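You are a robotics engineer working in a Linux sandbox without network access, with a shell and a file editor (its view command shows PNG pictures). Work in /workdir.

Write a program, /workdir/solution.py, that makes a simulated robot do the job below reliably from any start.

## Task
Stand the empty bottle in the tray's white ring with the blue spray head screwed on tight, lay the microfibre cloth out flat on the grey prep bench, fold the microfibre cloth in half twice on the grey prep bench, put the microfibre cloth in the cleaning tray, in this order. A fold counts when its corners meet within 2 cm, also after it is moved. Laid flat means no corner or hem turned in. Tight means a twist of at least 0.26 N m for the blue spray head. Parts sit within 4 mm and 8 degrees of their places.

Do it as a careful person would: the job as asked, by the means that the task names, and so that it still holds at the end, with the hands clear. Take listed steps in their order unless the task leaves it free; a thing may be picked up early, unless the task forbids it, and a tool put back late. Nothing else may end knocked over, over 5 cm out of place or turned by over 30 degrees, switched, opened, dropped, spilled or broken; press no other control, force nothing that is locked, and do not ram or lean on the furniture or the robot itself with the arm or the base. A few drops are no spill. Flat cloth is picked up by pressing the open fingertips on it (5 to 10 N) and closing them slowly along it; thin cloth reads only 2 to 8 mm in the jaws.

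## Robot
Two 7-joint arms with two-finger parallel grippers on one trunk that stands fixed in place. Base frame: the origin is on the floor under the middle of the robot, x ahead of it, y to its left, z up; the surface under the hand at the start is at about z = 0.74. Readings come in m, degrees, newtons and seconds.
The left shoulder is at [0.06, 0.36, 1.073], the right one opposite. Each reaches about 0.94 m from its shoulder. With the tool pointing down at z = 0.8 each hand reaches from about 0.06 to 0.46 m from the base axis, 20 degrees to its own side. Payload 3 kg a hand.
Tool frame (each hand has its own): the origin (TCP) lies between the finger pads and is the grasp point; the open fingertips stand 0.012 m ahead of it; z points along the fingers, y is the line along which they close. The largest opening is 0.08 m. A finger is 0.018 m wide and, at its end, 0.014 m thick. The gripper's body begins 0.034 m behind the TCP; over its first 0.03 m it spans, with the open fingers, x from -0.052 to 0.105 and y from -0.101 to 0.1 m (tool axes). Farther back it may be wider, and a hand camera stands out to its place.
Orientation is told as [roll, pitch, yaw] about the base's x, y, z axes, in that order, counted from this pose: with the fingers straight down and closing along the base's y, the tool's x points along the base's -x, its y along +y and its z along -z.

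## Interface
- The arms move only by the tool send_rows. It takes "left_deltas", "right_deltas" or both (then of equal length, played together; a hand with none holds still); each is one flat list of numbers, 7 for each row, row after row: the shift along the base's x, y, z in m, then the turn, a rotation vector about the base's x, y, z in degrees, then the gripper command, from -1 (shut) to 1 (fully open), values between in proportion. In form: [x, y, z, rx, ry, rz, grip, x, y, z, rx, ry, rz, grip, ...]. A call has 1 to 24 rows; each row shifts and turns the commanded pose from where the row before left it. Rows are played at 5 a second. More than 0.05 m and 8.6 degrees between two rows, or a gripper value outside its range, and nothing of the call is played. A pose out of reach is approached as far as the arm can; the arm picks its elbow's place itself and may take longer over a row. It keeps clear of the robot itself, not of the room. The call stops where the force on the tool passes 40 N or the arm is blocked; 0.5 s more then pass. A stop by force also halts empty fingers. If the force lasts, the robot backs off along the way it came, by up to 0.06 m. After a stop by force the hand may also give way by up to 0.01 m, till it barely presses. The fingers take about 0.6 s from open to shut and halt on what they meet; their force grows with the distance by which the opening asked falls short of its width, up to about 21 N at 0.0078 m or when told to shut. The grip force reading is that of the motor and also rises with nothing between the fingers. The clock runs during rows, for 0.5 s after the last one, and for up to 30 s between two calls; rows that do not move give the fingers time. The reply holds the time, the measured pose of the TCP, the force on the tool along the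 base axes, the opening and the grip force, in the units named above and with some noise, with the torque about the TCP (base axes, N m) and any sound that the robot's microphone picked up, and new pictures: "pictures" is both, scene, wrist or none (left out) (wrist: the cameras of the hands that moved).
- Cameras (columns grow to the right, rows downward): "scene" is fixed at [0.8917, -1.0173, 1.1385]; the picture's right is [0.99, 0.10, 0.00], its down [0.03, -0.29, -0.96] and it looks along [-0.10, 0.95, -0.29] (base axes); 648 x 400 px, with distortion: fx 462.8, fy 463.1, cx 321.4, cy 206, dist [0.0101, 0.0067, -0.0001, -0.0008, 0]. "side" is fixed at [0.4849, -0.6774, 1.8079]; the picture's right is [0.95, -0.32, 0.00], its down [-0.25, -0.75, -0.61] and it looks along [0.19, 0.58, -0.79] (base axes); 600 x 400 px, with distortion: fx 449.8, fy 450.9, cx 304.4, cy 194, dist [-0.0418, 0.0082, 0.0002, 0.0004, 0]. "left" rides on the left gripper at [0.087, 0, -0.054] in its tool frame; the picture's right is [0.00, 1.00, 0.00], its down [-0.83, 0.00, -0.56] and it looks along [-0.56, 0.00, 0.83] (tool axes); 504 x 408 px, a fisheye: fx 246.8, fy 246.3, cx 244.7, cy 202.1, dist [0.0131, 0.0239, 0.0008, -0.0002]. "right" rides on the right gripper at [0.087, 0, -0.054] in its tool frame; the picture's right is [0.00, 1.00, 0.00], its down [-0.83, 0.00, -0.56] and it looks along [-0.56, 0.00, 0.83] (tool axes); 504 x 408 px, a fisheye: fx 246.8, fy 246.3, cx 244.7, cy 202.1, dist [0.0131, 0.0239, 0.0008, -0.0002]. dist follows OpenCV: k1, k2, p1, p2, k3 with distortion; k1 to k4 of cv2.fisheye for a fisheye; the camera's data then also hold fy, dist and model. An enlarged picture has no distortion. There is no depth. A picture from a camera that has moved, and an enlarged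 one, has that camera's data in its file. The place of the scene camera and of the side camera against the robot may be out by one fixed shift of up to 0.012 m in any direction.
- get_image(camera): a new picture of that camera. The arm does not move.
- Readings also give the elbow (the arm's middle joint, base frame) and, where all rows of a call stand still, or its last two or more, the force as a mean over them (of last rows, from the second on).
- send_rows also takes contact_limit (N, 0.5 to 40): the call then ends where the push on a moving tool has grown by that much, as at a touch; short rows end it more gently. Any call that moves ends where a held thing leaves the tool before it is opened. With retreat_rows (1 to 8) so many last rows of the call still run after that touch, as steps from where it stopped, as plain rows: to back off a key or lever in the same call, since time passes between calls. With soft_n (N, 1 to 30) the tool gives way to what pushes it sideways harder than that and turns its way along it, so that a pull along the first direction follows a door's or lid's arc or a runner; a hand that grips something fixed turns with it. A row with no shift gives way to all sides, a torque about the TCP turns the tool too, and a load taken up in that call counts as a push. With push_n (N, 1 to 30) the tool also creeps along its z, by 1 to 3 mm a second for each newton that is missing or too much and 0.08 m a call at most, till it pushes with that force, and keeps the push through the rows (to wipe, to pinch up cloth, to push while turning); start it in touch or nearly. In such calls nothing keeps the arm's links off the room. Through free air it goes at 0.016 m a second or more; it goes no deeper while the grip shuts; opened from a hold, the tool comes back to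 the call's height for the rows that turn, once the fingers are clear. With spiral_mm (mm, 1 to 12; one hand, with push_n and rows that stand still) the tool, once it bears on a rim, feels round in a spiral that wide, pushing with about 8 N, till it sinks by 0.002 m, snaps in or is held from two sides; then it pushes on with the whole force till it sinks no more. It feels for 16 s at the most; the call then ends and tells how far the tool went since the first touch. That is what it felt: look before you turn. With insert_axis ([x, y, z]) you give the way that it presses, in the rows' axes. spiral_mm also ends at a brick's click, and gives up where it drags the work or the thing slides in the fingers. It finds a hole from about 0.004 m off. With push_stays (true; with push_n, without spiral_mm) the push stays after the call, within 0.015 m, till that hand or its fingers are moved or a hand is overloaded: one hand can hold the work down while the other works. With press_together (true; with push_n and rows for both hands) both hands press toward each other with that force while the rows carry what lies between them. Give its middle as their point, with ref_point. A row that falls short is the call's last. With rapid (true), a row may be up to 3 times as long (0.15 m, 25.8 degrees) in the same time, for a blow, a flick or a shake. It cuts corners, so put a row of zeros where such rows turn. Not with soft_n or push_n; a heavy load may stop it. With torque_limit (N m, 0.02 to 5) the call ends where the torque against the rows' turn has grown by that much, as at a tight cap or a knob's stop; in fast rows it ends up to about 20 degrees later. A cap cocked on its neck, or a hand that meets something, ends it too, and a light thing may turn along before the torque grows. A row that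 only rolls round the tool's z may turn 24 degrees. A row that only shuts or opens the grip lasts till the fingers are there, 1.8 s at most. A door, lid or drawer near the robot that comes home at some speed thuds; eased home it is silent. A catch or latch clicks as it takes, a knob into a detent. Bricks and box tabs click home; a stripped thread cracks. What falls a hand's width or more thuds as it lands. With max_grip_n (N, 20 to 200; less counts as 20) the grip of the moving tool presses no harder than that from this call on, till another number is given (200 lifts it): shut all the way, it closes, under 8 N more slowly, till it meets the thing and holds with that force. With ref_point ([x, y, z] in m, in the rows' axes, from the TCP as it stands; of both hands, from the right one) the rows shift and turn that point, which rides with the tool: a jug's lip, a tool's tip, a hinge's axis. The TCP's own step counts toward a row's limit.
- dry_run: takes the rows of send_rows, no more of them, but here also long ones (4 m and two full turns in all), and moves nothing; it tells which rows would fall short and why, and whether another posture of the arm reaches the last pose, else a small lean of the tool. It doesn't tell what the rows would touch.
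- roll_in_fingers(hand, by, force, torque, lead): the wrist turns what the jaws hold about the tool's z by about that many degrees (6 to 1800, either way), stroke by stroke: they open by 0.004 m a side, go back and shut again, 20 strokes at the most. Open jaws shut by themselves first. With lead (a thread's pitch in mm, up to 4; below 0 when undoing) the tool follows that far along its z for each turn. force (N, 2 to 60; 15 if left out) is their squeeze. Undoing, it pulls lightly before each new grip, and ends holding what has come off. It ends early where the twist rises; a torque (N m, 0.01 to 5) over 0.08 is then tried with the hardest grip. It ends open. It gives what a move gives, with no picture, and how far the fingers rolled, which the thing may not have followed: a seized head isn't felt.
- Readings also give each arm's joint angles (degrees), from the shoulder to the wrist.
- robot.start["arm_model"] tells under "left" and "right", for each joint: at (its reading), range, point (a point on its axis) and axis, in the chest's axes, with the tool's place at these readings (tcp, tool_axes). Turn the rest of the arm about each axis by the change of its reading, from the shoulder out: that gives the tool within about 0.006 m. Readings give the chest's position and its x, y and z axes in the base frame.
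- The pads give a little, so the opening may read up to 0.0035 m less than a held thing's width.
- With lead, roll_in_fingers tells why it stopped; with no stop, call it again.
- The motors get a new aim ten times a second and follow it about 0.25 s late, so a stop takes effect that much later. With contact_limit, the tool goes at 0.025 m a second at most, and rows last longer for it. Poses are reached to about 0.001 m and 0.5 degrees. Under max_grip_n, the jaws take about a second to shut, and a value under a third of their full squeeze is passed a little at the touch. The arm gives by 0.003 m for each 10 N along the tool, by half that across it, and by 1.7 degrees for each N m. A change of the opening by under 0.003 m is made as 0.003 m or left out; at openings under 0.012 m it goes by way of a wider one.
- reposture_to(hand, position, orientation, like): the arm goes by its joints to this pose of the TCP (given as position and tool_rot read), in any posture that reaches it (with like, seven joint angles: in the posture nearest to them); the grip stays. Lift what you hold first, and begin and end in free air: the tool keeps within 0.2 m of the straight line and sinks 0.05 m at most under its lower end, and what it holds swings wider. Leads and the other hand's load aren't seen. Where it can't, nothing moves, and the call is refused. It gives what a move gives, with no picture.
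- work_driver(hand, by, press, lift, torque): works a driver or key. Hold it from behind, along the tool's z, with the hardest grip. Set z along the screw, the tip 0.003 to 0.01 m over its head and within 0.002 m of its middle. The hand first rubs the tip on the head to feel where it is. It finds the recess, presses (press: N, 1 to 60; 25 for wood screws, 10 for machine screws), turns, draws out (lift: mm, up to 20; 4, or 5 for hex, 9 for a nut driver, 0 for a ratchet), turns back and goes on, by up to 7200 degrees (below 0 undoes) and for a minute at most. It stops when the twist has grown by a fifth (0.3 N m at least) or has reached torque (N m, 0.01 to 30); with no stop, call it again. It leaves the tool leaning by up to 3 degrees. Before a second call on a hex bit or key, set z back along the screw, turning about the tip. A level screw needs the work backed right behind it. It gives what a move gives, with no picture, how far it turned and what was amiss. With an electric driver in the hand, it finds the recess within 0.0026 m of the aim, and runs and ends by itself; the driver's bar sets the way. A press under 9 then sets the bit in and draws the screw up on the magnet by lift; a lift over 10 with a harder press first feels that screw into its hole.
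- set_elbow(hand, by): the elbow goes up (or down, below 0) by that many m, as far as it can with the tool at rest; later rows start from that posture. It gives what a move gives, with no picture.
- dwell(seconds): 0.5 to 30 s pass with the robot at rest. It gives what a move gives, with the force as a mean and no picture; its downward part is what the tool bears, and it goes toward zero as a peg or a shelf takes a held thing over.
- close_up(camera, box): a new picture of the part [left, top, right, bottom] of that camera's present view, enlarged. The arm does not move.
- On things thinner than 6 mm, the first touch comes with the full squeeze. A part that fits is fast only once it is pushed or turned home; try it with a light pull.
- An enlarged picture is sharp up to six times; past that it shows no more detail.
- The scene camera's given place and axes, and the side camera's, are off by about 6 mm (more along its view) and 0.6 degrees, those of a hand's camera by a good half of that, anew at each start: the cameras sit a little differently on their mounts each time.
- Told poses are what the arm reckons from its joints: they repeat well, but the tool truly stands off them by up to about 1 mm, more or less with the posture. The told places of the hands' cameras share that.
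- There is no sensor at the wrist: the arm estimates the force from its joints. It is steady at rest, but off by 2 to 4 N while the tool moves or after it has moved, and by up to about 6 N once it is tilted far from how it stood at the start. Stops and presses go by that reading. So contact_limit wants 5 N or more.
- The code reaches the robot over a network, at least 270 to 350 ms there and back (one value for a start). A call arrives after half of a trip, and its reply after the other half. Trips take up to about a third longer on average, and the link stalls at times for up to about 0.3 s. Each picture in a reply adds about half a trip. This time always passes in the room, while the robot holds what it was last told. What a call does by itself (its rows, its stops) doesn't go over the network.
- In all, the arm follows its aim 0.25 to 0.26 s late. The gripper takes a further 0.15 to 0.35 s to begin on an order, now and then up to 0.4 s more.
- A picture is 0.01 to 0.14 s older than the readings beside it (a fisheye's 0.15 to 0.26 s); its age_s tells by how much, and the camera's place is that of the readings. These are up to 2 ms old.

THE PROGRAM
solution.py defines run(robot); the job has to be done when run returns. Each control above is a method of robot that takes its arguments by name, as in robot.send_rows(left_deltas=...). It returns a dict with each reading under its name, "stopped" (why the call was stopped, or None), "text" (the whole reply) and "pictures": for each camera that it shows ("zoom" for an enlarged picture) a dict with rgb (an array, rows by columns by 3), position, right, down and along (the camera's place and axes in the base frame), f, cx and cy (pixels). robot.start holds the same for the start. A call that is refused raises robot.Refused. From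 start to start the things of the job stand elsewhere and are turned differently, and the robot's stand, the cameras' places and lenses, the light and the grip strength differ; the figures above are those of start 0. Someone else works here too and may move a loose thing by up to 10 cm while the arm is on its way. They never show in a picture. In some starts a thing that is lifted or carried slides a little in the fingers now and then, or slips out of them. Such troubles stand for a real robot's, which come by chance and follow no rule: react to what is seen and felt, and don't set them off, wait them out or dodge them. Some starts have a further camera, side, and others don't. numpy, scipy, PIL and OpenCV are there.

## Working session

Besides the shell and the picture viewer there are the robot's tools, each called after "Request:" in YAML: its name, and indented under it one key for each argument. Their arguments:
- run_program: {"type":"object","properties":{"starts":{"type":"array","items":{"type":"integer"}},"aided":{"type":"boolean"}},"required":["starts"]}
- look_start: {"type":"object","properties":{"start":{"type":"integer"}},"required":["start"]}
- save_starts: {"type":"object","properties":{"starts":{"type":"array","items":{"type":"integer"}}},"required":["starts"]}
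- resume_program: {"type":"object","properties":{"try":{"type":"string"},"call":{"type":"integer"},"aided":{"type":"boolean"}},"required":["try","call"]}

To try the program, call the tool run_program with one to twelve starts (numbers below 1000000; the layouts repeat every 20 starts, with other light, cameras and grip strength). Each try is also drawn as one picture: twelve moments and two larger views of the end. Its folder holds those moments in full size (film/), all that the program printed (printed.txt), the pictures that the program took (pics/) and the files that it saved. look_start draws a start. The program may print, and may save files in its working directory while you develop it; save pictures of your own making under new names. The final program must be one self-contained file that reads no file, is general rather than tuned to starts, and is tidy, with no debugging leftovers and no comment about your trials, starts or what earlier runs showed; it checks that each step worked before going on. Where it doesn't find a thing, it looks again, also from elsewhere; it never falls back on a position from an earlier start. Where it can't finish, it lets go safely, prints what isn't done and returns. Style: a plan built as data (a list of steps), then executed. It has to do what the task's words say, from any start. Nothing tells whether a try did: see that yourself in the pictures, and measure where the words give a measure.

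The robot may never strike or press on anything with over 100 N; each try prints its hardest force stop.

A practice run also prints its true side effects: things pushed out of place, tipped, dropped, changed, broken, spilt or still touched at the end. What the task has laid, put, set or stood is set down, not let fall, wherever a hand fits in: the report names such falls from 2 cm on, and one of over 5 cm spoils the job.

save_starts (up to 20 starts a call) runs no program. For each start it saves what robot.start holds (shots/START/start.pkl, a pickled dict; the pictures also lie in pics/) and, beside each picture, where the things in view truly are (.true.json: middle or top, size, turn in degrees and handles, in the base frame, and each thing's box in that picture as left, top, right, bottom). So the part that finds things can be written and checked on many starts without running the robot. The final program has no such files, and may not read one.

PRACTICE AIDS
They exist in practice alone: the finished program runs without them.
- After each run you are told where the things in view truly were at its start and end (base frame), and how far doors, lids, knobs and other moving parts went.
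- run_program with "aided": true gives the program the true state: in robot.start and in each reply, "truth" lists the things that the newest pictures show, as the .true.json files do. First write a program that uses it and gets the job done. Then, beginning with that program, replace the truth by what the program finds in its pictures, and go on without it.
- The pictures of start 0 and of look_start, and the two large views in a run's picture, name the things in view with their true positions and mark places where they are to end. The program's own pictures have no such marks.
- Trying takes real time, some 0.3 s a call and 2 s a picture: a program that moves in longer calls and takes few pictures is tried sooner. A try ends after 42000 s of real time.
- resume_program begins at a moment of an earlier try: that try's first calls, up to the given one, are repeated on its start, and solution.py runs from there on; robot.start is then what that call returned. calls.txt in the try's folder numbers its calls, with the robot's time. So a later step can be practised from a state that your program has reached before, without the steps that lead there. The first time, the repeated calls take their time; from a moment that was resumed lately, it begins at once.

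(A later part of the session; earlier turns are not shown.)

```bash
cd /workdir && cat src/d_bottle.py
```

```text
# ---------------------------------------------------------------- looking round

# Pairs of places from which the left and the right hand look over the bench, with their pitch and yaw.
OUTLOOKS = [(([0.42, 0.36, 1.15], 13, 0), ([0.48, -0.10, 1.15], 6, 0)),
            (([0.55, 0.22, 1.15], 6, -20), ([0.42, -0.28, 1.15], 13, 15)),
            (([0.52, 0.50, 1.13], 6, 0), ([0.56, 0.02, 1.12], 0, 20)),
            (([0.58, 0.34, 1.12], 10, -80), ([0.58, -0.24, 1.12], 0, 10))]


class Job:
    """The robot and what it has found out so far."""

    def __init__(self, robot):
        self.body = Body(robot)
        self.edge = self.tray = self.ring = None
        self.head = self.bottle = self.stand = None
        self.cloth = None
        self.lays_by_hem = self.refolds = 0
        self.flaws = []
        self.carried = {}


def parked(job, hand):
    """Where a hand waits out of the other's way."""
    if hand == 'right':
        return To(np.array([0.43, -0.36, 1.08]), pointing_down(30), OPEN)
    return To(np.array([0.43, job.tray.middle[1] + 0.1 if job.tray else 0.48, 1.08]), pointing_down(-30), OPEN)


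def travel_alone(job, **goals):
    """As `Body.travel`, while a hand that has no goal and carries nothing makes room."""
    for hand in HANDS:
        job.body.raise_elbow(hand)
    job.body.travel(**{hand: goals.get(hand) or parked(job, hand) for hand in HANDS if hand in goals or hand not in job.carried})


def search(job, what, find):
    """Looks over the bench from one pair of places after another until `find` makes something of the pictures."""
    pictures = []
    for outlook in OUTLOOKS:
        job.body.travel(**{hand: To(np.array(place), tool_frame(0, pitch, yaw), OPEN)
                           for hand, (place, pitch, yaw) in zip(HANDS, outlook)})
        pictures = [job.body.picture(camera) for camera in job.body.cameras] + [p for p in pictures if p.fisheye]
        found = find(pictures)
        if all(item is not None for item in found):
            return found
    raise Trouble(f'{what} cannot be found')


def bench_edge_among(pictures):
    found = [edge for picture in pictures if picture.fisheye and (edge := bench_edge_in(picture))]
    return np.median(found) if found else None


def tray_among(pictures):
    return max(filter(None, (tray_in(picture) for picture in pictures if picture.fisheye)), key=lambda tray: tray.score, default=None)


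def see_tray(job):
    """Looks down on the tray, and on the bottle if that stands in it. Returns the picture."""
    for _ in range(3):
        near = job.tray.middle
        travel_alone(job, left=overlooking('left', near - [0.02, 0.03], 0.4, -80))
        picture = job.body.picture('left')
        job.tray = tray_in(picture) or search(job, 'the tray', lambda pictures: [tray_among(pictures)])[0]
        if distance(job.tray.middle, near) < 0.04:
            break
    else:
        raise Trouble('the tray does not stay in its place')
    if bottle := job.body.posts.get('bottle'):
        heads = [place[:2] for place, _ in heads_in(picture, bottle.top - 0.013) if distance(place[:2], job.tray.middle) < 0.17]
        if not heads:
            raise Trouble('the bottle does not stand in the tray')
        job.body.posts['bottle'] = bottle._replace(place=heads[0])
    return picture


def sight(job, hand, what, find, colour, near):
    """Finds a coloured thing near its last place with a hand's camera, and takes its outline from a close-up."""
    wide = job.body.picture(hand)
    found = [(distance(place[:2], near[:2]), place, outline) for place, outline in find(wide)]
    gap, place, outline = min(found, key=lambda item: item[0], default=(1.0, None, None))
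    close = job.body.picture(hand, wide.box_round(outline)) if gap < 0.14 else None
    outlines = blobs(colour(close.rgb), 2000, 11) if close else []
    if not outlines:
        raise Trouble(f'{what} is not where it was')
    return place, Sighting(close, outlines[0])


def sight_head(job, hand, near):
    return sight(job, hand, 'the spray head', lambda picture: heads_in(picture, near[2]), joined_blue, near)


def see_head(job, hand, guess, height_doubt):
    """The pose of the head from one close-up, its lean being that of the guess."""
    place, sighting = sight_head(job, hand, guess)
    pose, left_over = fit_head([sighting], [*place[:2], *guess[2:5]], height_doubt, 0)
    if left_over > 0.003:
        raise Trouble('the spray head does not stand upright')
    return pose


def see_bottle(job, near, foot=BENCH, height_doubt=0.0005, colour=pale_yellow):
    """The place of the upright bottle's foot, from its label as the left hand sees it."""
    middle = foot + (LABEL_LOW + LABEL_HIGH) / 2
    place, sighting = sight(job, 'left', 'the bottle', lambda picture: labels_in(picture, middle, colour), colour, near)
    pose, left_over = fit_pose([sighting], label_misfit, [*place[:2], foot, 0, 0, 0], [0.02, 0.02, height_doubt, 0, 0, 0])
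    if left_over > 0.003:
        raise Trouble('the bottle does not stand upright')
    return pose[:3]


def sight_ring(job, near, within):
    wide = job.body.picture('left')
    middle = ring_in(wide, near, within)
    if middle is None:
        raise Trouble('the ring is not where it was')
    close = job.body.picture('left', wide.box_round(wide.pixels(circle(0.031, RING_TOP) + at(middle, 0))))
    return middle, Sighting(close, ring_rim(close, middle))


def fit_ring(sightings, middle, mount=None):
    pose, left_over = fit_pose(sightings, ring_misfit, [*middle, RING_TOP, 0, 0, 0], [0.02, 0.02, 0.0005, 0, 0, 0], mount)
    if left_over > 0.001:
        raise Trouble('the pictures of the ring disagree')
    return pose[:2]


def find_tray(job):
    """Views of the ring from three sides give both its place and the true seat of the left camera."""
    body = job.body
    job.edge, job.tray = search(job, 'the tray', lambda pictures: (bench_edge_among(pictures), tray_among(pictures)))
    body.shelf = job.edge + SHELF_FROM_EDGE
    middle = ring_in(see_tray(job), job.tray.middle, 0.2)
    if middle is None:
        raise Trouble('the ring is not to be seen')
    sightings = []
    for turn, z in ((-110, 1.02), (0, 0.87), (110, 0.95)):
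        body.travel(left=To(at(middle, z), pointing_down(middle_yaw('left', middle) + turn)))
        middle, sighting = sight_ring(job, middle, 0.14)
        sightings.append(sighting)
    job.ring = fit_ring(sightings, middle, body.mounts['left'])


def find_parts(job):
    """Views of the head from three sides give both its pose and the true seat of the right camera."""
    body = job.body
    head, bottle = search(job, 'the bottle or its head', lambda pictures: (
        agreed_place(pictures, lambda picture: heads_in(picture, HEAD_IN_STAND)), agreed_place(pictures, labels_in)))
    job.bottle = bottle[:2]
    on_bottle = distance(head[:2], job.bottle) < 0.04
    head, sightings = at(head, HEAD_ON_NECK if on_bottle else HEAD_IN_STAND), []
    for turn, z in ((-100, 1.04), (100, 0.98), (0, 1.0)):
        travel_alone(job, right=leaning('right', at(head, z), middle_yaw('right', head) + turn))
        place, sighting = sight_head(job, 'right', head)
        head = at(place, head[2])
        sightings.append(sighting)
    if job.head is None:
        job.head, left_over = fit_head(sightings, [*head, 0, 0], 0.001, 0, body.mounts['right'])
    else:
        job.head, left_over = fit_head(sightings, [*head, 0, 0], 0.008, 10)
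    if left_over > 0.001:
        raise Trouble('the pictures of the spray head disagree')
    if not on_bottle:
        note_stand(job)


def note_stand(job):
    job.stand = (job.head[:3] - 0.1 * pose_frame(job.head)[:, 2])[:2]
    job.body.posts['stand'] = Post(job.stand, STAND_RADIUS, STAND_TOP)


# ---------------------------------------------------------------- the bottle

SIDE_GRIP = frame_from(np.array([0.0, -1.0, -0.05]), UP)
SIDE_GRIP_HEIGHT = BENCH + 0.075
BOTTLE_WIDTHS, HEAD_WIDTHS = (0.040, 0.050), (0.016, 0.023)
TUBE_CLEAR = HEAD_ON_NECK + TUBE_LENGTH - 0.02
TIGHT, TIGHT_ENOUGH = 0.5, 0.36


def grip(job, hand, what, widths):
    job.body.move(**{hand: [To(opening=SHUT)]})
    job.carried[hand] = what
    check_grip(job, hand, widths)


def check_grip(job, hand, widths):
    if not widths[0] < job.body.width(hand) < widths[1]:
        raise Trouble(f'the {hand} hand has no proper hold of the {job.carried[hand]}')


def hold_bottle(job):
    """The left hand takes the bottle from the side and keeps it on the bench, within the right hand's reach."""
    body = job.body
    body.travel(left=To(at(job.bottle + [0, 0.2], CRUISE), pointing_down(-30), OPEN))
    body.move(left=[To(at(job.bottle + [0, 0.2], 0.93), SIDE_GRIP), wait(1)])
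    job.bottle = see_bottle(job, job.bottle)[:2]
    gap = 0.11
    for _ in range(6):
        place = at(job.bottle + [0, gap], SIDE_GRIP_HEIGHT)
        back = max(place[1], body.aim('left')[0][1])
        body.move(left=[To([place[0], back, body.aim('left')[0][2]]), To(place), wait(1)], step=0.03)
        before, job.bottle = job.bottle, see_bottle(job, job.bottle)[:2]
        stayed = distance(before, job.bottle) < 0.008
        if stayed and gap < 0.1:
            break
        gap = 0.06 if stayed else 0.11
    else:
        raise Trouble('the bottle does not stay in its place')
    body.move(left=[To(at(job.bottle + [0, 0.002], SIDE_GRIP_HEIGHT)), wait(1)], step=0.015)
    grip(job, 'left', 'bottle', BOTTLE_WIDTHS)
    offset = job.bottle - SHOULDER['right']
    shift = np.array([min(np.sqrt(max(0.73 ** 2 - offset[1] ** 2, 0.4 ** 2)) - offset[0], body.shelf - 0.07 - job.bottle[0]), 0, 0])
    if shift[0] < -0.015:
        here = body.aim('left')[0]
        body.move(left=[To(here + 0.008 * UP, rows=2), To(here + shift + 0.008 * UP), To(here + shift, rows=3), wait(1)],
                  step=0.02)
        check_grip(job, 'left', BOTTLE_WIDTHS)
        job.bottle = job.bottle + shift[:2]


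def take_head(job, hand):
    """Grips the standing head from above by its flat sides, after a last look from close by."""
    body = job.body

    def grasp(rise, yaw):
        lean = turned([*job.head[3:5], 0])
        return To(job.head[:3] + rise * lean[:, 2], lean @ pointing_down(nearest_turn(job.head[5], yaw, 180)))

    for _ in range(4):
        body.travel(**{hand: grasp(0.05, middle_yaw(hand, job.head))._replace(opening=OPEN)})
        before, job.head = job.head, see_head(job, hand, job.head, 0.003)
        if distance(before[:2], job.head[:2]) < 0.004 and abs(nearest_turn(before[5] - job.head[5], 0)) < 8:
            break
    else:
        raise Trouble('the spray head does not stay in its place')
    body.move(step=0.014, **{hand: [grasp(0.04, body.yaw(hand))._replace(opening=0.05), grasp(0, body.yaw(hand)), wait(1)]})
    grip(job, hand, 'spray head', HEAD_WIDTHS)


def head_in_hand(job, own_axes):
    """The pose of the held head as the right hand's camera shows it, counted from the tool in these axes."""
    body = job.body
    check_grip(job, 'right', HEAD_WIDTHS)
    place, frame = body.place('right'), body.frame('right') @ own_axes
    wide = body.picture('right').counted_from(place, frame)
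    close = body.picture('right', wide.box_round(wide.pixels(HEAD_HULL))).counted_from(place, frame)
    outlines = blobs(joined_blue(close.rgb), 2000, 11)
    if not outlines:
        raise Trouble('the spray head is not in the hand')
    sighting = Sighting(close, np.concatenate([outlines[0], head_front(close)]))
    return fit_pose([sighting], head_misfit, np.zeros(6), [0.004, 0.001, 0.004, 0, 5, 1])[0]


def lower_to_touch(job, hand, place, force):
    """Goes slowly to a place; tells whether something was met on the way."""
    stop = job.body.move(**{hand: To(place)}, step=0.005, contact_limit=force, may_stop=True)
    if stop and 'force' not in stop:
        raise Trouble(stop)
    return bool(stop)


def right_head(job):
    """Takes the head where it sits on the neck, and sets it straight if it leans."""
    body = job.body
    take_head(job, 'right')
    if np.linalg.norm(job.head[3:5]) > 3:
        body.move(right=[To(at(job.bottle, HEAD_ON_NECK + 0.014), pointing_down(body.yaw('right')), rows=6), wait(1)])
        lower_to_touch(job, 'right', at(job.bottle, HEAD_ON_NECK - 0.012), 7)
        job.head[:5] = *body.place('right'), 0, 0


def set_head_on_neck(job):
    """Draws the head out of its stand and feeds its dip tube into the neck, allowing for a slide in the fingers."""
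    body = job.body
    if distance(job.head[:2], job.bottle) < 0.04:
        return right_head(job)
    take_head(job, 'right')
    note_stand(job)
    own_axes, frame = np.round(body.frame('right').T @ pose_frame(job.head)), pointing_down(body.yaw('right'))
    as_gripped = head_in_hand(job, own_axes)
    body.move(right=[To(at(job.stand, job.head[2] + 0.02), frame, step=0.01), To(at(job.stand, TUBE_CLEAR)),
                     To(at(job.bottle, TUBE_CLEAR)), wait(1)], step=0.03)
    slide = head_in_hand(job, own_axes) - as_gripped
    if np.linalg.norm(slide[:3]) < 0.0025 and abs(slide[4]) < 3.5:
        slide = np.zeros(6)
    for lean in slide[4] + np.array([0, 2.5, -2.5, 5, -5]):
        righting = turned(frame @ own_axes @ [0, -lean, 0])
        offset = -righting @ frame @ own_axes @ (slide[:3] * [1, 0, 1])
        body.move(right=[To(at(body.place('right'), TUBE_CLEAR + offset[2])),
                         To(at(job.bottle, TUBE_CLEAR) + offset, righting @ frame), wait(1)], step=0.03)
        lower_to_touch(job, 'right', at(job.bottle, HEAD_ON_NECK - 0.012) + offset, 7)
        check_grip(job, 'right', HEAD_WIDTHS)
        if body.place('right')[2] - offset[2] < HEAD_ON_NECK + 0.025:
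            break
    else:
        raise Trouble('the dip tube does not go into the neck')
    job.head[:5] = *job.bottle, body.place('right')[2] - offset[2], 0, 0
    if lean or offset.any() or job.head[2] > HEAD_ON_NECK + 0.011:
        body.move(right=[To(opening=0.05, rows=5), To(body.place('right') + 0.05 * UP)], step=0.015)
        take_head(job, 'right')


def twist(job):
    """The torque between the head and the bottle, as both arms feel it."""
    return (job.body.readings['right_torque'][2] - job.body.readings['left_torque'][2]) / 2


def turn_head(job, by, **options):
    frame = job.body.aim('right')[1]
    return job.body.move(right=[To(frame=turned([0, 0, by * part]) @ frame) for part in (0.5, 1)], turn=15, **options)


def cinch(job, idle_twist):
    """Turns on in small steps until the twist is well over what is asked, or a grip gives. Returns the greatest."""
    width, greatest = job.body.width('right'), 0.0
    for _ in range(8):
        job.body.move(right=[To(frame=turned([0, 0, -4]) @ job.body.aim('right')[1])])
        greatest = max(greatest, twist(job) - idle_twist)
        if greatest > TIGHT or job.body.width('right') > width + 0.0008:
            break
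    return greatest


def grip_half_a_turn_back(job):
    body = job.body
    place = at(job.bottle, np.clip(body.place('right')[2], HEAD_SCREWED, HEAD_ON_NECK))
    body.move(right=[To(opening=0.045, rows=4), To(place + 0.04 * UP, rows=2), wait(2),
                     To(frame=pointing_down(body.yaw('right') + 180)), wait(3), To(place, rows=4), wait(2)], turn=20)
    grip(job, 'right', 'spray head', HEAD_WIDTHS)


def screw_head_tight(job):
    body = job.body
    last_yaw, idle_twists = middle_yaw('right', job.bottle) - 90, []
    for _ in range(9):
        check_grip(job, 'left', BOTTLE_WIDTHS)
        check_grip(job, 'right', HEAD_WIDTHS)
        if body.yaw('right') < last_yaw + 20:
            grip_half_a_turn_back(job)
        stop = turn_head(job, last_yaw - body.yaw('right'), push_n=4, torque_limit=0.3, may_stop=True)
        if not stop:
            idle_twists.append(twist(job))
        elif 'torque' not in stop:
            raise Trouble(stop)
        elif body.place('right')[2] > HEAD_SCREWED + 0.0045:
            turn_head(job, 40, push_n=4, may_stop=True)
        elif cinch(job, np.mean(idle_twists or [0.0])) > TIGHT_ENOUGH:
            break
    else:
        raise Trouble('the spray head does not come tight')
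    yaw = body.yaw('right')
    job.head = np.array([*job.bottle, HEAD_SCREWED, 0, 0, yaw])
    body.move(right=[To(frame=pointing_down(yaw + 3)), To(opening=OPEN, rows=5), To(job.head[:3] + 0.07 * UP)], step=0.03)
    del job.carried['right']
    release_bottle(job)


def release_bottle(job):
    """Once the right hand has made room, the left one opens, backs away and turns to point down again."""
    body = job.body
    body.travel(right=parked(job, 'right'))
    place = body.place('left')
    job.carried.pop('left', None)
    body.move(left=[To(opening=OPEN, rows=6), To(place + [0, 0.04, 0], step=0.015), To(place + [0, 0.11, 0]),
                    To(at(place + [0, 0.15, 0], CRUISE)), To(frame=pointing_down(-45))])


def stand_in_ring(job):
    """The left hand carries the bottle by its head, sights the ring once more and feels the foot into it."""
    body = job.body
    near, job.head = job.head, None
    if near is None:
        near, = search(job, 'the bottle', lambda pictures: [agreed_place(pictures, lambda one: heads_in(one, HEAD_SCREWED))])
    body.travel(left=To(at(near, CRUISE), pointing_down(-30), OPEN))
    job.head = see_head(job, 'left', [*near[:2], HEAD_SCREWED, 0, 0], 0.003)
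    take_head(job, 'left')
    start, job.head = body.place('left'), None
    tall, rise = HEAD_SCREWED - BENCH, TRAY_RIM + 0.012 - BENCH
    body.move(left=[To(start + rise * UP, step=0.01), To(at(job.ring + [0, -0.08], start[2] + rise), pointing_down(0)),
                    wait(2)], step=0.03)
    check_grip(job, 'left', HEAD_WIDTHS)
    middle, sighting = sight_ring(job, job.ring, 0.14)
    job.ring = fit_ring([sighting], middle)
    foot = see_bottle(job, body.place('left'), body.place('left')[2] - tall, 0.005, yellow)
    righting = np.degrees(np.cross(unit(body.place('left') - foot - LABEL_LOW * UP), UP))
    frame = turned(righting * (np.linalg.norm(righting) > 1.5)) @ body.aim('left')[1]
    tall = body.place('left')[2] - foot[2]
    level, seated = TRAY_RIM + 0.012 + tall, BENCH + 0.004 + tall
    for nudge in [(0, 0)] + [size * way for size in (0.004, 0.008) for way in DIRECTIONS[::9]]:
        body.move(left=[To(at(body.place('left'), level)), To(at(job.ring + nudge, level), frame), wait(1)], step=0.02)
        lower_to_touch(job, 'left', at(job.ring + nudge, seated - 0.012), 6)
        check_grip(job, 'left', HEAD_WIDTHS)
        if body.place('left')[2] < seated + 0.01:
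            break
    else:
        raise Trouble('the bottle does not go into the ring')
    body.move(left=[To(opening=0.05, rows=5), To(at(body.place('left'), CRUISE), opening=OPEN), wait(1)], step=0.015)
    del job.carried['left']
    job.head = see_head(job, 'left', [*job.ring, HEAD_SCREWED + 0.004, 0, 0], 0.003)
    if distance(job.head[:2], job.ring) > 0.008 or job.head[2] > HEAD_SCREWED + 0.012:
        raise Trouble('the bottle does not stand in the ring')
    body.posts['bottle'] = Post(job.ring, 0.04, job.head[2] + 0.013)
    see_tray(job)
```

```bash
cd /workdir && sed -n 1,300p src/e_cloth.py
```

```text
# ---------------------------------------------------------------- handling cloth

# How a piece of cloth is pinched: how far inside its edge, how wide the fingers start, the height of the tool,
# the push in newtons, the tilt that lets the outer finger down to the bench beside the edge, and a yaw to prefer.
Pinch = namedtuple('Pinch', 'inset opening height push tilt yaw', defaults=(None,))
# Where it is pinched: a tip of its outline, the offset from there along the edge, and the way out over that edge.
Hold = namedtuple('Hold', 'tip offset outward')
TIP_PINCH = Pinch(0.013, 0.044, 0.757, 6, 3)
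DEEP_PINCH = Pinch(0.034, 0.05, 0.757, 7, 0)
HEM_PINCH = Pinch(0.008, 0.04, 0.757, 6, 3)
EDGE_PINCH = Pinch(0.010, 0.03, 0.757, 12, 5, -180)
SPINE_PINCH = Pinch(0.015, 0.06, 0.762, 8, 5)
HEAP_PINCH = Pinch(0.0, 0.06, 0.785, 6, 0)
LOOK_HEIGHT = 0.87
CORNER_INSET = 0.012
# How far from its corners the cloth is held for a fold, by how much the upper layer is laid short and aside, and how
# far it is turned. These offsets allow for the way the layers creep in the second fold and on the way to the tray.
Fold = namedtuple('Fold', 'inset short aside turn rise')
FIRST_FOLD = Fold(0.026, 0.002, 0.0085, -2.7, 0.127)
SECOND_FOLD = Fold(0.07, -0.005, 0.002, -2.5, 0.102)
CORNERS_MEET, MOST_REFOLDS = 0.018, 6
STOW_HEIGHT, STOW_TILT = 0.805, 30
# Side by side the hands turn their cameras outward and need this much room between them.
ABREAST, LEAST_SPAN = {'left': -90, 'right': 90}, 0.21


def look_down(job, spot, height, yaw_share=1.0):
    """Brings a hand's camera over this spot, the other hand's if the nearer one does not get there. Returns the hand."""
    for hand in HANDS if spot[1] > -0.06 else HANDS[::-1]:
        with suppress(Trouble):
            travel_alone(job, **{hand: overlooking(hand, spot, height, ABREAST[hand] * yaw_share)})
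            return hand
    raise Trouble('no hand gets over the cloth')


def see_cloth(job, near, height=0.36):
    """Looks down on the cloth until the whole of it is in view."""
    for yaw_share in (1, 0.25, 1, 0.25):
        job.cloth = cloth_in(job.body.picture(look_down(job, near, height, yaw_share)), near, 0.32)
        if job.cloth and job.cloth.whole:
            return job.cloth
        near, height = (job.cloth or find_cloth(job)).middle, 0.42
    raise Trouble('the cloth cannot be seen as a whole')


def find_cloth(job):
    def largest(pictures):
        found = [cloth_in(picture, np.array([0.55, 0.1]), np.array([0.4, 0.62])) for picture in pictures if picture.fisheye]
        return [max(filter(None, found), key=lambda cloth: cloth.spread, default=None)]

    return search(job, 'the cloth', largest)[0]


def tray_side(job):
    """The y at which the tray begins."""
    return job.tray.middle[1] - TRAY_HALF @ np.abs(job.tray.along[::-1])


def outside_tray(job, places):
    """How far these places lie outside the tray's rim."""
    along = job.tray.along
    return (np.abs((places - job.tray.middle) @ np.stack([along, leftward(along)], 1)) - TRAY_HALF).max(-1)


def has_room(job, hand, place, outward, pinch):
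    """Whether both fingers come down on the bench or on the tray's floor, and within the hand's own part of the bench."""
    fingers = place[:2] + np.outer([-1, 1], outward) * (pinch.opening / 2 + 0.014)
    rim = outside_tray(job, fingers)
    return (place[0] > job.edge + 0.01 and (rim.min() > 0 or rim.max() < -0.025)
            and (hand == 'left' or place[1] < tray_side(job) - 0.075))


def pinch_pose(job, hand, hold, pinch):
    """The pose in which a hand can pinch there, its fingers closing across the edge; None if there is none.

    The wrist leans along the edge where the place is far off, or where the other hand holds the cloth close by.
    """
    outward = hold.outward
    place = at(hold.tip + hold.offset + outward * (TIPS_AHEAD * np.sin(np.radians(pinch.tilt)) - pinch.inset), pinch.height)
    handy = yaw_closing_along(hand, place, outward) if pinch.yaw is None else nearest_turn(bearing(outward) + 90, pinch.yaw, 180)
    excess, way = beyond_reach(hand, place + WRIST_BEHIND_TOOL * (UP + at(outward, 0) * np.sin(np.radians(pinch.tilt))))
    neighbours = [job.body.place(other)[:2] - place[:2] for other in job.carried
                  if other != hand and distance(job.body.place(other)[:2], place[:2]) < 0.26]
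    sideways = leftward(outward) * np.sign(leftward(outward) @ (neighbours + [way])[0] or 1)
    lean = max(np.degrees(excess / WRIST_BEHIND_TOOL / max(0.3, sideways @ way)), 14 * len(neighbours))
    if lean > 18 or excess < -0.04 or not has_room(job, hand, place, outward, pinch):
        return None
    place[2] += 0.03 * np.sin(np.radians(pinch.tilt)) + 0.008 * np.sin(np.radians(lean))
    for yaw in (handy, handy - 180, handy + 180):
        frame = turned(at(-leftward(sideways) * lean + leftward(outward) * pinch.tilt, 0)) @ pointing_down(yaw)
        if abs(yaw - middle_yaw(hand, place)) < 150 and job.body.clearance(place, frame) > 0.015:
            return To(place, frame)
    return None


def pinch_poses(job, holds, pinch):
    poses = {hand: pinch_pose(job, hand, hold, pinch) for hand, hold in holds.items()}
    if not all(poses.values()):
        raise Trouble('the cloth lies where a hand cannot take it')
    return poses


def can_pinch(job, holds, pinch):
    return all(pinch_pose(job, hand, hold, pinch) for hand, hold in holds.items())


def hover(job, holds, pinch):
    travel_alone(job, **{hand: To(at(pose.place, LOOK_HEIGHT), pose.frame, OPEN)
                         for hand, pose in pinch_poses(job, holds, pinch).items()})


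def close_on_cloth(job, holds, pinch):
    """Presses the open fingertips on the cloth and shuts them slowly."""
    body = job.body
    body.move(step=0.03, **{hand: [To(pose.place + 0.07 * UP, pose.frame, pinch.opening), To(pose.place + 0.012 * UP), wait(1),
                                   To(pose.place, rows=3), wait(1)] for hand, pose in pinch_poses(job, holds, pinch).items()})
    settling, sink = wait(10 if pinch is HEAP_PINCH else 2), 0.002 * UP * (pinch.tilt > 3)
    job.carried.update(dict.fromkeys(holds, 'cloth'))
    if body.move(push_n=pinch.push, may_stop=True,
                 **{hand: [settling, To(body.aim(hand)[0] - sink, opening=SHUT, rows=5, ramp=True), wait(2)] for hand in holds}):
        body.move(**{hand: To(opening=SHUT, rows=4) for hand in holds})


def cloth_round(picture, near, within):
    if not (part := cloth_in(picture, near, within)):
        raise Trouble('the cloth is not where it was')
    return part


def tip_in(picture, near, within=0.075):
    """The tip of the outline that is most like a corner at this place."""
    tips = [tip for tip in cloth_round(picture, near, within + 0.05).tips if distance(tip.place, near) < within]
    if not tips:
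        raise Trouble('the cloth is not where it was')
    return min(tips, key=lambda tip: distance(tip.place, near) + max(tip.angle, 100) / 2000).place


def corner_in(picture, hold):
    """The corner of a hold as this picture shows it: by its tip where the hold is close to that, else by its edges."""
    length = np.linalg.norm(hold.offset)
    if length < 0.04:
        return tip_in(picture, hold.tip)
    return cloth_round(picture, hold.tip + hold.offset / 2, length / 2 + 0.05).corner_of(hold)


def pinch_cloth(job, holds, pinch):
    """Pinches the cloth with one hand or both, after a look from close by. A hand that misses takes more cloth next time.

    Returns the holds as they were found to be.
    """
    body, holds, missing = job.body, dict(holds), list(holds)
    wider = pinch._replace(inset=pinch.inset + 0.005, opening=pinch.opening + 0.006, tilt=max(pinch.tilt, 5))
    for pinch in (pinch, wider, DEEP_PINCH._replace(height=pinch.height, yaw=pinch.yaw)):
        hover(job, {hand: holds[hand] for hand in missing}, pinch)
        for hand in missing:
            holds[hand] = holds[hand]._replace(tip=corner_in(body.picture(hand), holds[hand]))
        close_on_cloth(job, {hand: holds[hand] for hand in missing}, pinch)
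        missing = [hand for hand in missing if body.width(hand) < 0.001]
        if not missing:
            return holds
        body.move(may_stop=True, **{hand: To(body.place(hand) + 0.02 * UP) for hand in missing})
    raise Trouble('the cloth does not come between the fingers')


def check_cloth_held(job):
    for hand in job.carried:
        if job.body.width(hand) < 0.001:
            raise Trouble(f'the {hand} hand has no hold of the cloth')


def release_cloth(job, hands, opening=0.03):
    """Opens the fingers a little, draws them straight back and rises."""
    backs = {hand: job.body.aim(hand)[0] - 0.03 * job.body.aim(hand)[1][:, 2] for hand in hands}
    job.body.move(**{hand: [To(opening=opening, rows=4), To(back), To(back + 0.08 * UP)] for hand, back in backs.items()})
    for hand in hands:
        job.carried.pop(hand, None)


def abreast(x, y, z, span, yaws=ABREAST, splay=0, **details):
    """Waypoints for both hands side by side, a span apart, with the wrists splayed by an angle."""
    return [tilted(leaning(hand, at([x, y] + OWN_SIDE[hand] * span / 2, z), yaws[hand], **details), OWN_SIDE[hand], splay)
            for hand in HANDS]


def move_both(job, pairs, step):
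    job.body.move(left=[pair[0] for pair in pairs], right=[pair[1] for pair in pairs], step=step)
    check_cloth_held(job)


def laying_place(job):
    """The middle of the near hem of the cloth laid out between the stand and the tray."""
    y = min(job.stand[1] + 0.275, tray_side(job) - 0.16)
    return np.array([max(job.edge + 0.025, 0.37), y])


# ---------------------------------------------------------------- laying the cloth flat

def is_flat(cloth):
    return (cloth.depth > CLOTH_LENGTH - 0.011 and cloth.breadth > CLOTH_WIDTH - 0.008 and cloth.spread > 0.95
            and np.linalg.norm(cloth.corners - cloth.box, axis=1).max() < 0.012)


def corner_holds(cloth, far, inset):
    """How both hands take the near or the far hem of the spread cloth, this far from its corners."""
    corners = cloth.corners[2:] if far else cloth.corners[:2]
    across = unit(corners[0] - corners[1])
    outward = leftward(across) * (-1 if far else 1)
    return {hand: Hold(corner, -side * across * inset, outward) for hand, corner, side in zip(HANDS, corners, (1, -1))}


def can_take_abreast(job, holds):
    """Whether both hands can pinch there with their cameras to the outside."""
    return can_pinch(job, holds, TIP_PINCH) and all(abs(yaw_of(hand, *pose[:2]) - ABREAST[hand]) < 50
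                                                    for hand, pose in pinch_poses(job, holds, TIP_PINCH).items())


def best_hem(job, cloth):
    """The holds on the short hem whose corners lie most open, if the cloth is spread well enough to have one."""
    if cloth.spread < 0.6 or cloth.depth < cloth.breadth or abs(bearing(cloth.away)) > 40:
        return None
    choices = []
    for far in (False, True):
        holds = corner_holds(cloth, far, CORNER_INSET)
        tips = [cloth.tip_near(hold.tip, 0.01) for hold in holds.values()]
        span = distance(holds['left'].tip, holds['right'].tip)
        if all(tips) and 0.2 < span < 0.275 and can_take_abreast(job, holds):
            flaw = sum(max(abs(tip.angle - 92) - 12, 0) for tip in tips) + 1000 * max(CLOTH_WIDTH - 0.008 - span, 0)
            choices.append((flaw + 5 * far, far, holds))
    return min(choices)[2] if choices else None


def lay_down(job, span):
    """Lets the cloth hang from two corners of a short hem and draws it out over the bench."""
    x, y = laying_place(job)
    far = x + CLOTH_LENGTH - 0.023
    slack = np.clip(distance(job.body.place('left'), job.body.place('right')), LEAST_SPAN, span)
    move_both(job, [abreast(x - 0.05, y, 1.11, slack), [wait(1)] * 2], step=0.05)
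    if job.body.move(contact_limit=8, may_stop=True, **dict(zip(HANDS, abreast(x - 0.05, y, 1.11, span)))):
        span = slack
    move_both(job, [abreast(x - 0.05, y, 1.085, span), abreast(x - 0.01, y, 1.045, span, step=0.03),
                    abreast(far - 0.07, y, 0.81, span), abreast(far, y, 0.768, span, step=0.03)], step=0.04)
    release_cloth(job, HANDS, 0.025)
    return see_cloth(job, np.array([x + CLOTH_LENGTH / 2, y]))


def upper_hem(job, cloth):
    """The holds on the hem that lies on top, if the cloth is folded once."""
    holds = corner_holds(cloth, True, FIRST_FOLD.inset)
    folded = (abs(cloth.depth - CLOTH_LENGTH / 2) < 0.025 and abs(cloth.breadth - CLOTH_WIDTH - 0.015) < 0.025
              and cloth.spread > 0.47 and abs(bearing(cloth.away)) < 20)
    return holds if folded and can_pinch(job, holds, DEEP_PINCH) else None


def lay_by_hem(job, holds, pinch):
    body = job.body
    pinch_cloth(job, holds, pinch)
    span = np.clip(distance(body.place('left'), body.place('right')) - 0.004, LEAST_SPAN, CLOTH_WIDTH - 0.036)
    x, y = laying_place(job)
    middle = (body.place('left') + body.place('right')) / 2
    inward = np.sign(x + CLOTH_LENGTH / 2 - middle[0])
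    move_both(job, [[To(body.place(hand) + [0.02 * inward, 0, 0.05], rows=2) for hand in HANDS],
                    abreast(middle[0] + 0.08 * inward, (middle[1] + y) / 2, 1.0, span)], step=0.05)
    return lay_down(job, span)


def tip_hold(job, hand, tips):
    """How a hand takes the first of these tips that it can get at: along its middle line, or as near to that as there is room."""
    for tip in tips:
        for turn in (0, 20, -20, 40, -40):
            outward = heading(bearing(tip.outward) + turn)
            holds = {hand: Hold(tip.place, (outward - tip.outward) * TIP_PINCH.inset, outward)}
            if can_pinch(job, holds, TIP_PINCH):
                return holds
    return None


def take_tip(job, hand, tips):
    holds = tip_hold(job, hand, tips)
    if not holds:
        raise Trouble('no corner of the cloth can be taken')
    pinch_cloth(job, holds, TIP_PINCH)


def fetch_cloth(job, cloth):
    """The left hand takes the cloth by its middle and brings it to where the right one can get at it."""
    body = job.body
    inner = sorted(((place + cloth.middle) / 2 for place in cloth.outline[::40]), key=lambda place: distance(place, cloth.middle))
    choices = ({'left': Hold(place, np.zeros(2), heading(angle))} for place in [cloth.middle] + inner for angle in (90, 0, 45, -45))
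    if not (holds := next((holds for holds in choices if can_pinch(job, holds, HEAP_PINCH)), None)):
        raise Trouble('the cloth lies where no hand can take it')
    hover(job, holds, HEAP_PINCH)
    close_on_cloth(job, holds, HEAP_PINCH)
    here, (x, y), yaw = body.place('left'), laying_place(job), body.yaw('left')
    path = [at(here, 0.9), (here[0], (3 * here[1] + y) / 4, 1.05), (x + 0.06, y, 1.05), (x + 0.06, y - 0.12, 0.79)]
    body.move(left=[leaning('left', np.array(place), yaw) for place in path], step=0.04)
    release_cloth(job, ['left'], 0.04)
    return see_cloth(job, np.array([x + 0.06, y - 0.03]))
```

```bash
cd /workdir && sed -n 300,600p src/e_cloth.py; cat src/f_plan.py
```

```text
def trail_from_right_hand(job):
    """Hangs the cloth from the right hand and trails it out, which shows the corner farthest from the one held."""
    body = job.body
    x, y = min(max(job.edge + 0.13, 0.38), job.stand[0] - 0.11), job.stand[1] - 0.26
    here = body.place('right')
    yaw = nearest_turn(0, body.yaw('right'), 180)
    path = [(x, (2 * here[1] + y + 0.58) / 3, 1.03), (x, y + 0.58, 1.19)]
    travel_alone(job)
    lift = To(at(here, STAND_TOP if distance(here[:2], job.stand) < 0.2 else 0.81))
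    body.move(right=[lift, *(leaning('right', np.array(place), yaw) for place in path), wait(3)], step=0.05)
    path = [(x, y + 0.57, 1.165), (x, y + 0.47, 1.115), (x, y + 0.14, 0.82), (x, y, 0.775)]
    body.move(right=[leaning('right', np.array(place), yaw) for place in path], step=0.04)
    check_cloth_held(job)
    spot = np.array([x + 0.03, y + 0.3])
    travel_alone(job, left=overlooking('left', spot, 0.36, -20))
    job.cloth = cloth_in(body.picture('left'), spot, 0.3)
    if not job.cloth:
        raise Trouble('the cloth is not to be seen')
    held = body.place('right')[:2]
    return sorted((tip for tip in job.cloth.tips if distance(tip.place, held) > 0.15), key=lambda tip: -distance(tip.place, held))


def find_diagonal(job, tips):
    """Takes one tip after another in the right hand until the opposite corner shows, and takes that in the left."""
    for attempt in range(9):
        if tips:
            take_tip(job, 'right', tips)
        fresh, tips = bool(tips), trail_from_right_hand(job)
        reach = distance(tips[0].place, job.body.place('right')[:2]) if tips else 0
        if reach > (0.36 if fresh else 0.325) and tip_hold(job, 'left', tips[:1]):
            return take_tip(job, 'left', tips[:1])
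        if tip_hold(job, 'right', tips) and (reach < 0.28 or not fresh):
            release_cloth(job, ['right'])
            tips = tips[attempt % 3 // 2:] + tips
        else:
            tips = []
    raise Trouble('the cloth does not hang open')


def lay_doubled(job):
    """Draws the diagonal between the hands taut and lays the cloth down doubled on it, its free corners pointing away."""
    body = job.body
    yaws = {hand: nearest_turn(0, body.yaw(hand), 180) for hand in HANDS}
    start = (body.place('left') + body.place('right')) / 2
    span = min(distance(body.place('left'), body.place('right')), 0.36)
    x = min(max(job.edge + 0.04, 0.35), job.stand[0] - 0.225)
    middle = np.array([x + 0.045, min(job.stand[1] + 0.19, tray_side(job) - 0.24)])
    line = unit([max(0.09, 0.43 - x), 0.37])

    def over_ends(ahead, z):
        return [leaning(hand, at(middle + line * side * span / 2 + [ahead, 0], z), yaws[hand]) for hand, side in zip(HANDS, (1, -1))]

    move_both(job, [[To(at(body.place(hand), 0.82)) for hand in HANDS], abreast(start[0], (start[1] + middle[1]) / 2, 1.0, span, yaws),
                    over_ends(0.21, 1.0), [wait(1)] * 2], step=0.05)
    span = 0.4
    body.move(contact_limit=7, may_stop=True, **dict(zip(HANDS, over_ends(0.21, 1.0))))
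    span = distance(body.place('left'), body.place('right')) - 0.012
    move_both(job, [over_ends(0.2, 0.96), over_ends(0.07, 0.825), over_ends(0, 0.77)], step=0.035)
    return {hand: body.place(hand)[:2] for hand in HANDS}


def take_short_hem(job, ends):
    """Of the doubled cloth, one hand keeps an end and the other takes the free corner that lies a short hem from it."""
    body = job.body
    release_cloth(job, ['right'])
    spot = ends['left'] + [0.055, -0.23]
    travel_alone(job, right=overlooking('right', spot, 0.38, 30))
    job.cloth = cloth_round(body.picture('right'), spot, 0.3)
    away = leftward(unit(ends['right'] - ends['left']))
    for widest, (keeper, taker) in product((125, 140), (HANDS, HANDS[::-1])):
        peaks = [tip for tip in job.cloth.tips if tip.wide_angle < widest and (tip.place - ends[keeper]) @ away > 0.08
                 and 0.16 < distance(tip.place, ends[keeper]) < min(0.255, distance(tip.place, ends[taker]))]
        if tip_hold(job, taker, peaks):
            break
    else:
        raise Trouble('no corner of the doubled cloth lies free')
    if keeper not in job.carried:
        release_cloth(job, [taker])
        outward = unit(ends[keeper] - job.cloth.outline.mean(0))
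        take_tip(job, keeper, [Tip(ends[keeper] + 0.02 * outward, outward, 90, 90)])
    aside = leaning(keeper, at(body.place(keeper), 0.795), bearing(peaks[0].place - ends[keeper]))
    body.move(**{keeper: [To(aside.place), tilted(aside, OWN_SIDE[keeper], 22)]})
    take_tip(job, taker, peaks)


def open_out(job, cloth):
    """From a heap to a short hem in both hands, by way of a diagonal, and from there flat on the bench."""
    body = job.body
    tips = sorted(cloth.tips, key=lambda tip: distance(tip.place, laying_place(job)) + tip.angle / 1500)
    if not tip_hold(job, 'right', tips):
        return fetch_cloth(job, cloth)
    find_diagonal(job, tips)
    take_short_hem(job, lay_doubled(job))
    x, y = laying_place(job)
    move_both(job, [[To(at(body.place(hand), 0.83), body.aim(hand)[1]) for hand in HANDS],
                    abreast(x + 0.05, y, 1.0, LEAST_SPAN, splay=18)], step=0.05)
    return lay_down(job, CLOTH_WIDTH - 0.026)


def has_room_to_fold(job, cloth):
    """Whether the right hand passes the stand in the first fold, and the left one fits beside the tray in the second."""
    left_end = Hold(cloth.corners[2], -cloth.away * SECOND_FOLD.inset, cloth.across)
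    return (distance(cloth.corners[:2].mean(0), laying_place(job)) < 0.06 and abs(bearing(cloth.away)) < 12
            and (cloth.corners[3] - job.stand) @ cloth.across > 0.122 and can_pinch(job, {'left': left_end}, EDGE_PINCH))


def lay_flat(job):
    """Lays the cloth by a hem where it shows one; where it shows none, or that keeps failing, opens it out afresh."""
    cloth = see_cloth(job, (job.cloth or find_cloth(job)).middle)
    for _ in range(8):
        if is_flat(cloth) and has_room_to_fold(job, cloth):
            job.lays_by_hem = 0
            return
        job.lays_by_hem += 1
        if job.lays_by_hem <= 2 and (holds := upper_hem(job, cloth)):
            cloth = lay_by_hem(job, holds, DEEP_PINCH)
        elif job.lays_by_hem <= 4 and (holds := best_hem(job, cloth)):
            cloth = lay_by_hem(job, holds, TIP_PINCH)
        else:
            job.lays_by_hem = 0
            cloth = open_out(job, cloth)
    raise Trouble('the cloth does not come to lie flat')


# ---------------------------------------------------------------- folding and stowing

def arc(hand, start, end, yaw, rise, stations):
    """Waypoints along the way from start to end, given as (share of the way, share of the rise, extra height)."""
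    return [leaning(hand, at(start + (end - start) * way, 0.757 + share * rise + extra), yaw)
            for way, share, extra in stations]


def check_fold(job, breadth, *corners):
    """Measures the folded cloth, and from straight above the gaps at its far left (2) or far right (3) corners."""
    body, cloth = job.body, job.cloth
    if not (-0.01 < cloth.depth - CLOTH_LENGTH / 2 < 0.033 and -0.01 < cloth.breadth - breadth < 0.03):
        raise Trouble('the cloth has not the size of a neat fold')
    gaps = []
    for index in corners:
        outward = cloth.across if index == 2 else -cloth.across
        near = cloth.box[index] - 0.01 * (cloth.away + outward)
        hand = look_down(job, near, 0.31)
        wide = body.picture(hand)
        close = body.picture(hand, wide.box_round(wide.pixels(circle(0.045, FOLDED_TOP) + at(near, 0))))
        gaps.append(corner_gap(close, near, cloth.away, outward))
    if max(gaps) > CORNERS_MEET + 0.0003 * job.refolds:
        flaw = f'corners of the cloth lie {1000 * max(gaps):.0f} mm apart'
        if job.refolds < MOST_REFOLDS:
            job.refolds += 1
            raise Trouble(flaw)
        job.flaws.append(flaw)


def far_hem(job, cloth):
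    """The middle of the far hem as both hands see it. It is taken along the edges, as the corners may stand up."""
    hems, sides = [], []
    for hand, corner, outward in zip(HANDS, cloth.corners[2:], (cloth.across, -cloth.across)):
        hem, side = corner - 0.015 * cloth.away - 0.085 * outward, corner - 0.085 * cloth.away
        part = cloth_round(job.body.picture(hand), (hem + side) / 2, 0.1)
        hems.append(hem @ cloth.away + part.reach(hem, cloth.away))
        sides.append((side + outward * part.reach(side, outward)) @ cloth.across)
    return cloth.away * np.mean(hems) + cloth.across * np.mean(sides)


def fold_once(job):
    """Both hands carry the near hem over to the far one, which is sighted again from the top of the arc."""
    body, cloth, fold = job.body, job.cloth, FIRST_FOLD
    away, across = cloth.away, cloth.across
    pinch_cloth(job, corner_holds(cloth, False, fold.inset), HEM_PINCH)
    starts = {hand: body.tips(hand)[:2] for hand in HANDS}
    yaws = {hand: body.yaw(hand) for hand in HANDS}
    body.move(step=0.035, **{hand: arc(hand, starts[hand], starts[hand] + away * (CLOTH_LENGTH - 0.05), yaws[hand], fold.rise,
                                       ((0.08, 0, 0.035), (0.3, 0.8, 0), (0.5, 1, 0))) + [wait(1)] for hand in HANDS})
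    check_cloth_held(job)
    middle, line = far_hem(job, cloth), heading(bearing(across) + fold.turn)
    half_span = (starts['left'] - starts['right']) @ across / 2 + 0.001
    paths = {}
    for hand, side in zip(HANDS, (1, -1)):
        overhang = CLOTH_LENGTH - (middle - starts[hand]) @ away
        end = middle - away * (overhang + fold.short) - across * fold.aside + line * side * half_span
        paths[hand] = arc(hand, starts[hand], end, nearest_turn(bearing(line), yaws[hand], 180), fold.rise,
                          ((0.7, 0.8, 0), (0.92, 0, 0.035), (1, 0, 0.01))) + [wait(1)]
    body.move(step=0.035, **paths)
    check_cloth_held(job)
    release_cloth(job, HANDS, 0.025)
    see_cloth(job, middle - away * CLOTH_LENGTH / 4, 0.3)
    check_fold(job, CLOTH_WIDTH, 3, 2)


def end_holds(cloth):
    """Where the doubled cloth's left end is to be pinched, and the place across from that on its right end."""
    offset = -cloth.away * SECOND_FOLD.inset
    holds = [Hold(cloth.corners[2], offset, cloth.across), Hold(cloth.corners[3], offset, -cloth.across)]
    return [hold._replace(tip=cloth.corner_of(hold)) for hold in holds]


def lift_left_end(job, hold, pinch):
    """Pinches the left end of the doubled cloth and lifts it half way over. If a layer stays behind, lays it back."""
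    body, across = job.body, hold.outward
    corner = pinch_cloth(job, {'left': hold}, pinch)['left'].tip
    start = body.tips('left')[:2]
    path = arc('left', start, start - across * (CLOTH_WIDTH - 0.05), body.yaw('left'), SECOND_FOLD.rise,
               ((0, 0, 0.008), (0.08, 0, 0.032), (0.3, 0.85, 0), (0.5, 1, 0)))
    body.move(left=path[1:] + [wait(1)], step=0.03)
    picture = body.picture('left')
    spot = corner + 0.012 * (leftward(across) - across)
    if body.width('left') > 0.001 and yellow(Chart(picture, spot - 0.005, spot + 0.005, BENCH, 0.001).rgb).mean() < 0.3:
        return start, corner, picture
    body.move(left=path[-2::-1], step=0.03, may_stop=True)
    release_cloth(job, ['left'], 0.04)
    return None


def fold_again(job):
    """The left hand carries the left end over to the right one, which is sighted again from the top of the arc."""
    body, cloth = job.body, job.cloth
    for deeper in (0, 0.003, 0.006):
        left_end, right_end = end_holds(cloth)
        pinch = EDGE_PINCH._replace(inset=EDGE_PINCH.inset + deeper, opening=EDGE_PINCH.opening + 2.5 * deeper)
        if lifted := lift_left_end(job, left_end, pinch):
            break
        cloth = see_cloth(job, cloth.middle, 0.3)
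    else:
        raise Trouble('the lower layer does not come between the fingers')
    start, left_corner, picture = lifted
    across, away, fold = cloth.across, cloth.away, SECOND_FOLD
    corner = corner_in(picture, right_end._replace(tip=right_end.tip + 0.01 * across))
    overhang = (left_corner - right_end.tip - start + corner) @ across - deeper
    end = corner - away * (fold.inset - fold.aside) + across * (overhang + fold.short)
    body.move(left=arc('left', start, end, body.yaw('left') + fold.turn, fold.rise, ((0.7, 0.85, 0), (0.92, 0, 0.042), (1, 0, 0.018)))
              + [wait(1)], step=0.03)
    check_cloth_held(job)
    release_cloth(job, ['left'], 0.04)
    see_cloth(job, corner - away * CLOTH_LENGTH / 4 + across * CLOTH_WIDTH / 4, 0.28)
    check_fold(job, CLOTH_WIDTH / 2, 3)


def slide_beside_tray(job):
    """Presses on the folded cloth with the open fingers and slides it along the bench until it is level with its place."""
    body, cloth = job.body, job.cloth
    along = job.tray.along
    yaw = nearest_turn(bearing(cloth.across), -90, 180)
    start = cloth.middle - 0.015 * cloth.across
    end = start + along * ((job.tray.middle - start) @ along - 0.022)
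    travel_alone(job, left=leaning('left', at(start, 0.82), yaw, opening=OPEN))
    body.move(left=[To(at(start, 0.775)), To(at(start, 0.764), rows=2), wait(2),
                    To(at(end, 0.764), pointing_down(nearest_turn(bearing(along) + 90, yaw, 180))), wait(2), To(at(end, 0.83))], step=0.02)
    see_cloth(job, end, 0.28)


def draw_into_tray(job):
    """The left hand draws the folded cloth by its spine over the bench and the rim, and lays it beside the bottle."""
    body, cloth = job.body, job.cloth
    along, across = job.tray.along, leftward(job.tray.along)
    pinch_cloth(job, {'left': Hold(cloth.box[0], cloth.away * cloth.depth / 2, cloth.across)}, SPINE_PINCH)
    start = body.place('left')[:2]
    end = job.tray.middle - along * 0.022 + across * 0.066
    yaw = nearest_turn(bearing(along), body.yaw('left'), 180)
    path = [(start + 0.005 * cloth.across, body.place('left')[2] + 0.008, 0), (end - across * 0.243, 0.775, 0),
            (end - across * 0.198, STOW_HEIGHT, 1), (end - across * 0.045, STOW_HEIGHT, 1), (end - across * 0.015, 0.79, 0.3), (end, 0.772, 0)]
    body.move(left=[tilted(leaning('left', at(place, z), yaw), -across, STOW_TILT * share) for place, z, share in path] + [wait(1)], step=0.03)
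    check_cloth_held(job)
    release_cloth(job, ['left'], 0.04)


def stow_cloth(job):
    see_tray(job)
    slide_beside_tray(job)
    draw_into_tray(job)
    job.cloth = cloth_round(see_tray(job), job.tray.middle, 0.3)
    if outside_tray(job, job.cloth.outline).max() > 0.005:
        raise Trouble('the cloth hangs over the rim of the tray')
    check_fold(job, CLOTH_WIDTH / 2, 3)


# ---------------------------------------------------------------- the plan

def withdraw(job):
    travel_alone(job)


def set_down(job, hand):
    """Lowers what a hand holds from above until it rests: the head into its stand, anything else where it is."""
    body, place = job.body, job.body.place(hand)
    if job.carried[hand] == 'spray head' and hand == 'right' and place[2] > HEAD_ON_NECK + 0.025:
        body.move(right=[To(at(place, TUBE_CLEAR)), To(at(job.stand, TUBE_CLEAR)), wait(1)], step=0.03)
    lower_to_touch(job, hand, at(body.place(hand), HEAD_IN_STAND - 0.005), 7)


def lower_cloth(job):
    """Lets hanging cloth down over the middle of the bench."""
    body = job.body
    middle = np.mean([body.place(hand) for hand in job.carried], axis=0)
    if middle[2] > 0.88:
        x, y = laying_place(job)
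        ways = np.array([[x + 0.16, y - 0.04, middle[2]], [x + 0.1, y - 0.04, 0.78]]) - middle
    else:
        ways = [min(0.78 - middle[2], 0) * UP]
    body.move(**{hand: [leaning(hand, body.place(hand) + way, body.yaw(hand)) for way in ways] for hand in job.carried})


def let_go(job):
    """Sets down what the hands hold, opens them and takes them up out of the way."""
    body = job.body
    with suppress(Trouble, body.robot.Refused):
        held = [hand for hand in job.carried
                if body.openings[hand] == SHUT and body.width(hand) > 0.001 and body.frame(hand)[2, 2] < -0.5]
        if held and job.carried[held[0]] == 'cloth':
            lower_cloth(job)
        elif held:
            set_down(job, held[0])
    job.carried.clear()
    upright = [hand for hand in HANDS if body.frame(hand)[2, 2] < -0.5]
    apart = at(unit((body.place('left') - body.place('right'))[:2]), 0) * 0.06 * (room_between(*map(body.aim, HANDS)) < 0.08)
    for hand in upright:
        with suppress(Trouble, body.robot.Refused):
            body.move(**{hand: To(opening=max(0.05, body.width(hand)), rows=5)})
    for hand, way in zip(upright, (apart, -apart) if len(upright) == 2 else [0]):
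        with suppress(Trouble, body.robot.Refused):
            body.move(step=0.03, **{hand: [To(body.place(hand) + 0.05 * UP), To(body.place(hand) + 0.05 * UP + way)]})
    for hand in upright:
        with suppress(Trouble, body.robot.Refused):
            body.move(step=0.03, **{hand: To(at(body.place(hand), max(CRUISE, body.place(hand)[2])))})
    if 'left' not in upright:
        with suppress(Trouble, body.robot.Refused):
            release_bottle(job)


# After trouble in a step the hands let go, and the work goes on from the step named in `again_from`.
Step = namedtuple('Step', 'what do again_from tries')
PLAN = [
    Step('find the tray and its ring', find_tray, find_tray, 4),
    Step('find the bottle and the spray head', find_parts, find_parts, 4),
    Step('hold the bottle', hold_bottle, find_parts, 4),
    Step('set the spray head on the bottle', set_head_on_neck, find_parts, 4),
    Step('screw the spray head tight', screw_head_tight, find_parts, 3),
    Step('stand the bottle in the ring', stand_in_ring, stand_in_ring, 4),
    Step('lay the cloth out flat', lay_flat, lay_flat, 12),
    Step('fold the cloth in half', fold_once, lay_flat, MOST_REFOLDS + 3),
    Step('fold the cloth in half again', fold_again, lay_flat, MOST_REFOLDS + 3),
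    Step('put the cloth in the tray', stow_cloth, lay_flat, MOST_REFOLDS + 3),
    Step('take the hands clear', withdraw, withdraw, 2),
]


def run(robot):
    job = Job(robot)
    failures = [0] * len(PLAN)
    index = 0
    while index < len(PLAN):
        step = PLAN[index]
        try:
            step.do(job)
            index += 1
        except (Trouble, robot.Refused) as trouble:
            print(f'Could not {step.what}: {trouble}')
            failures[index] += 1
            let_go(job)
            if failures[index] == step.tries:
                print('Not done: ' + '; '.join(step.what for step in PLAN[index:]))
                return
            index = [other.do for other in PLAN].index(step.again_from)
    print('Not done well: ' + '; '.join(job.flaws) if job.flaws else 'Done.')
```

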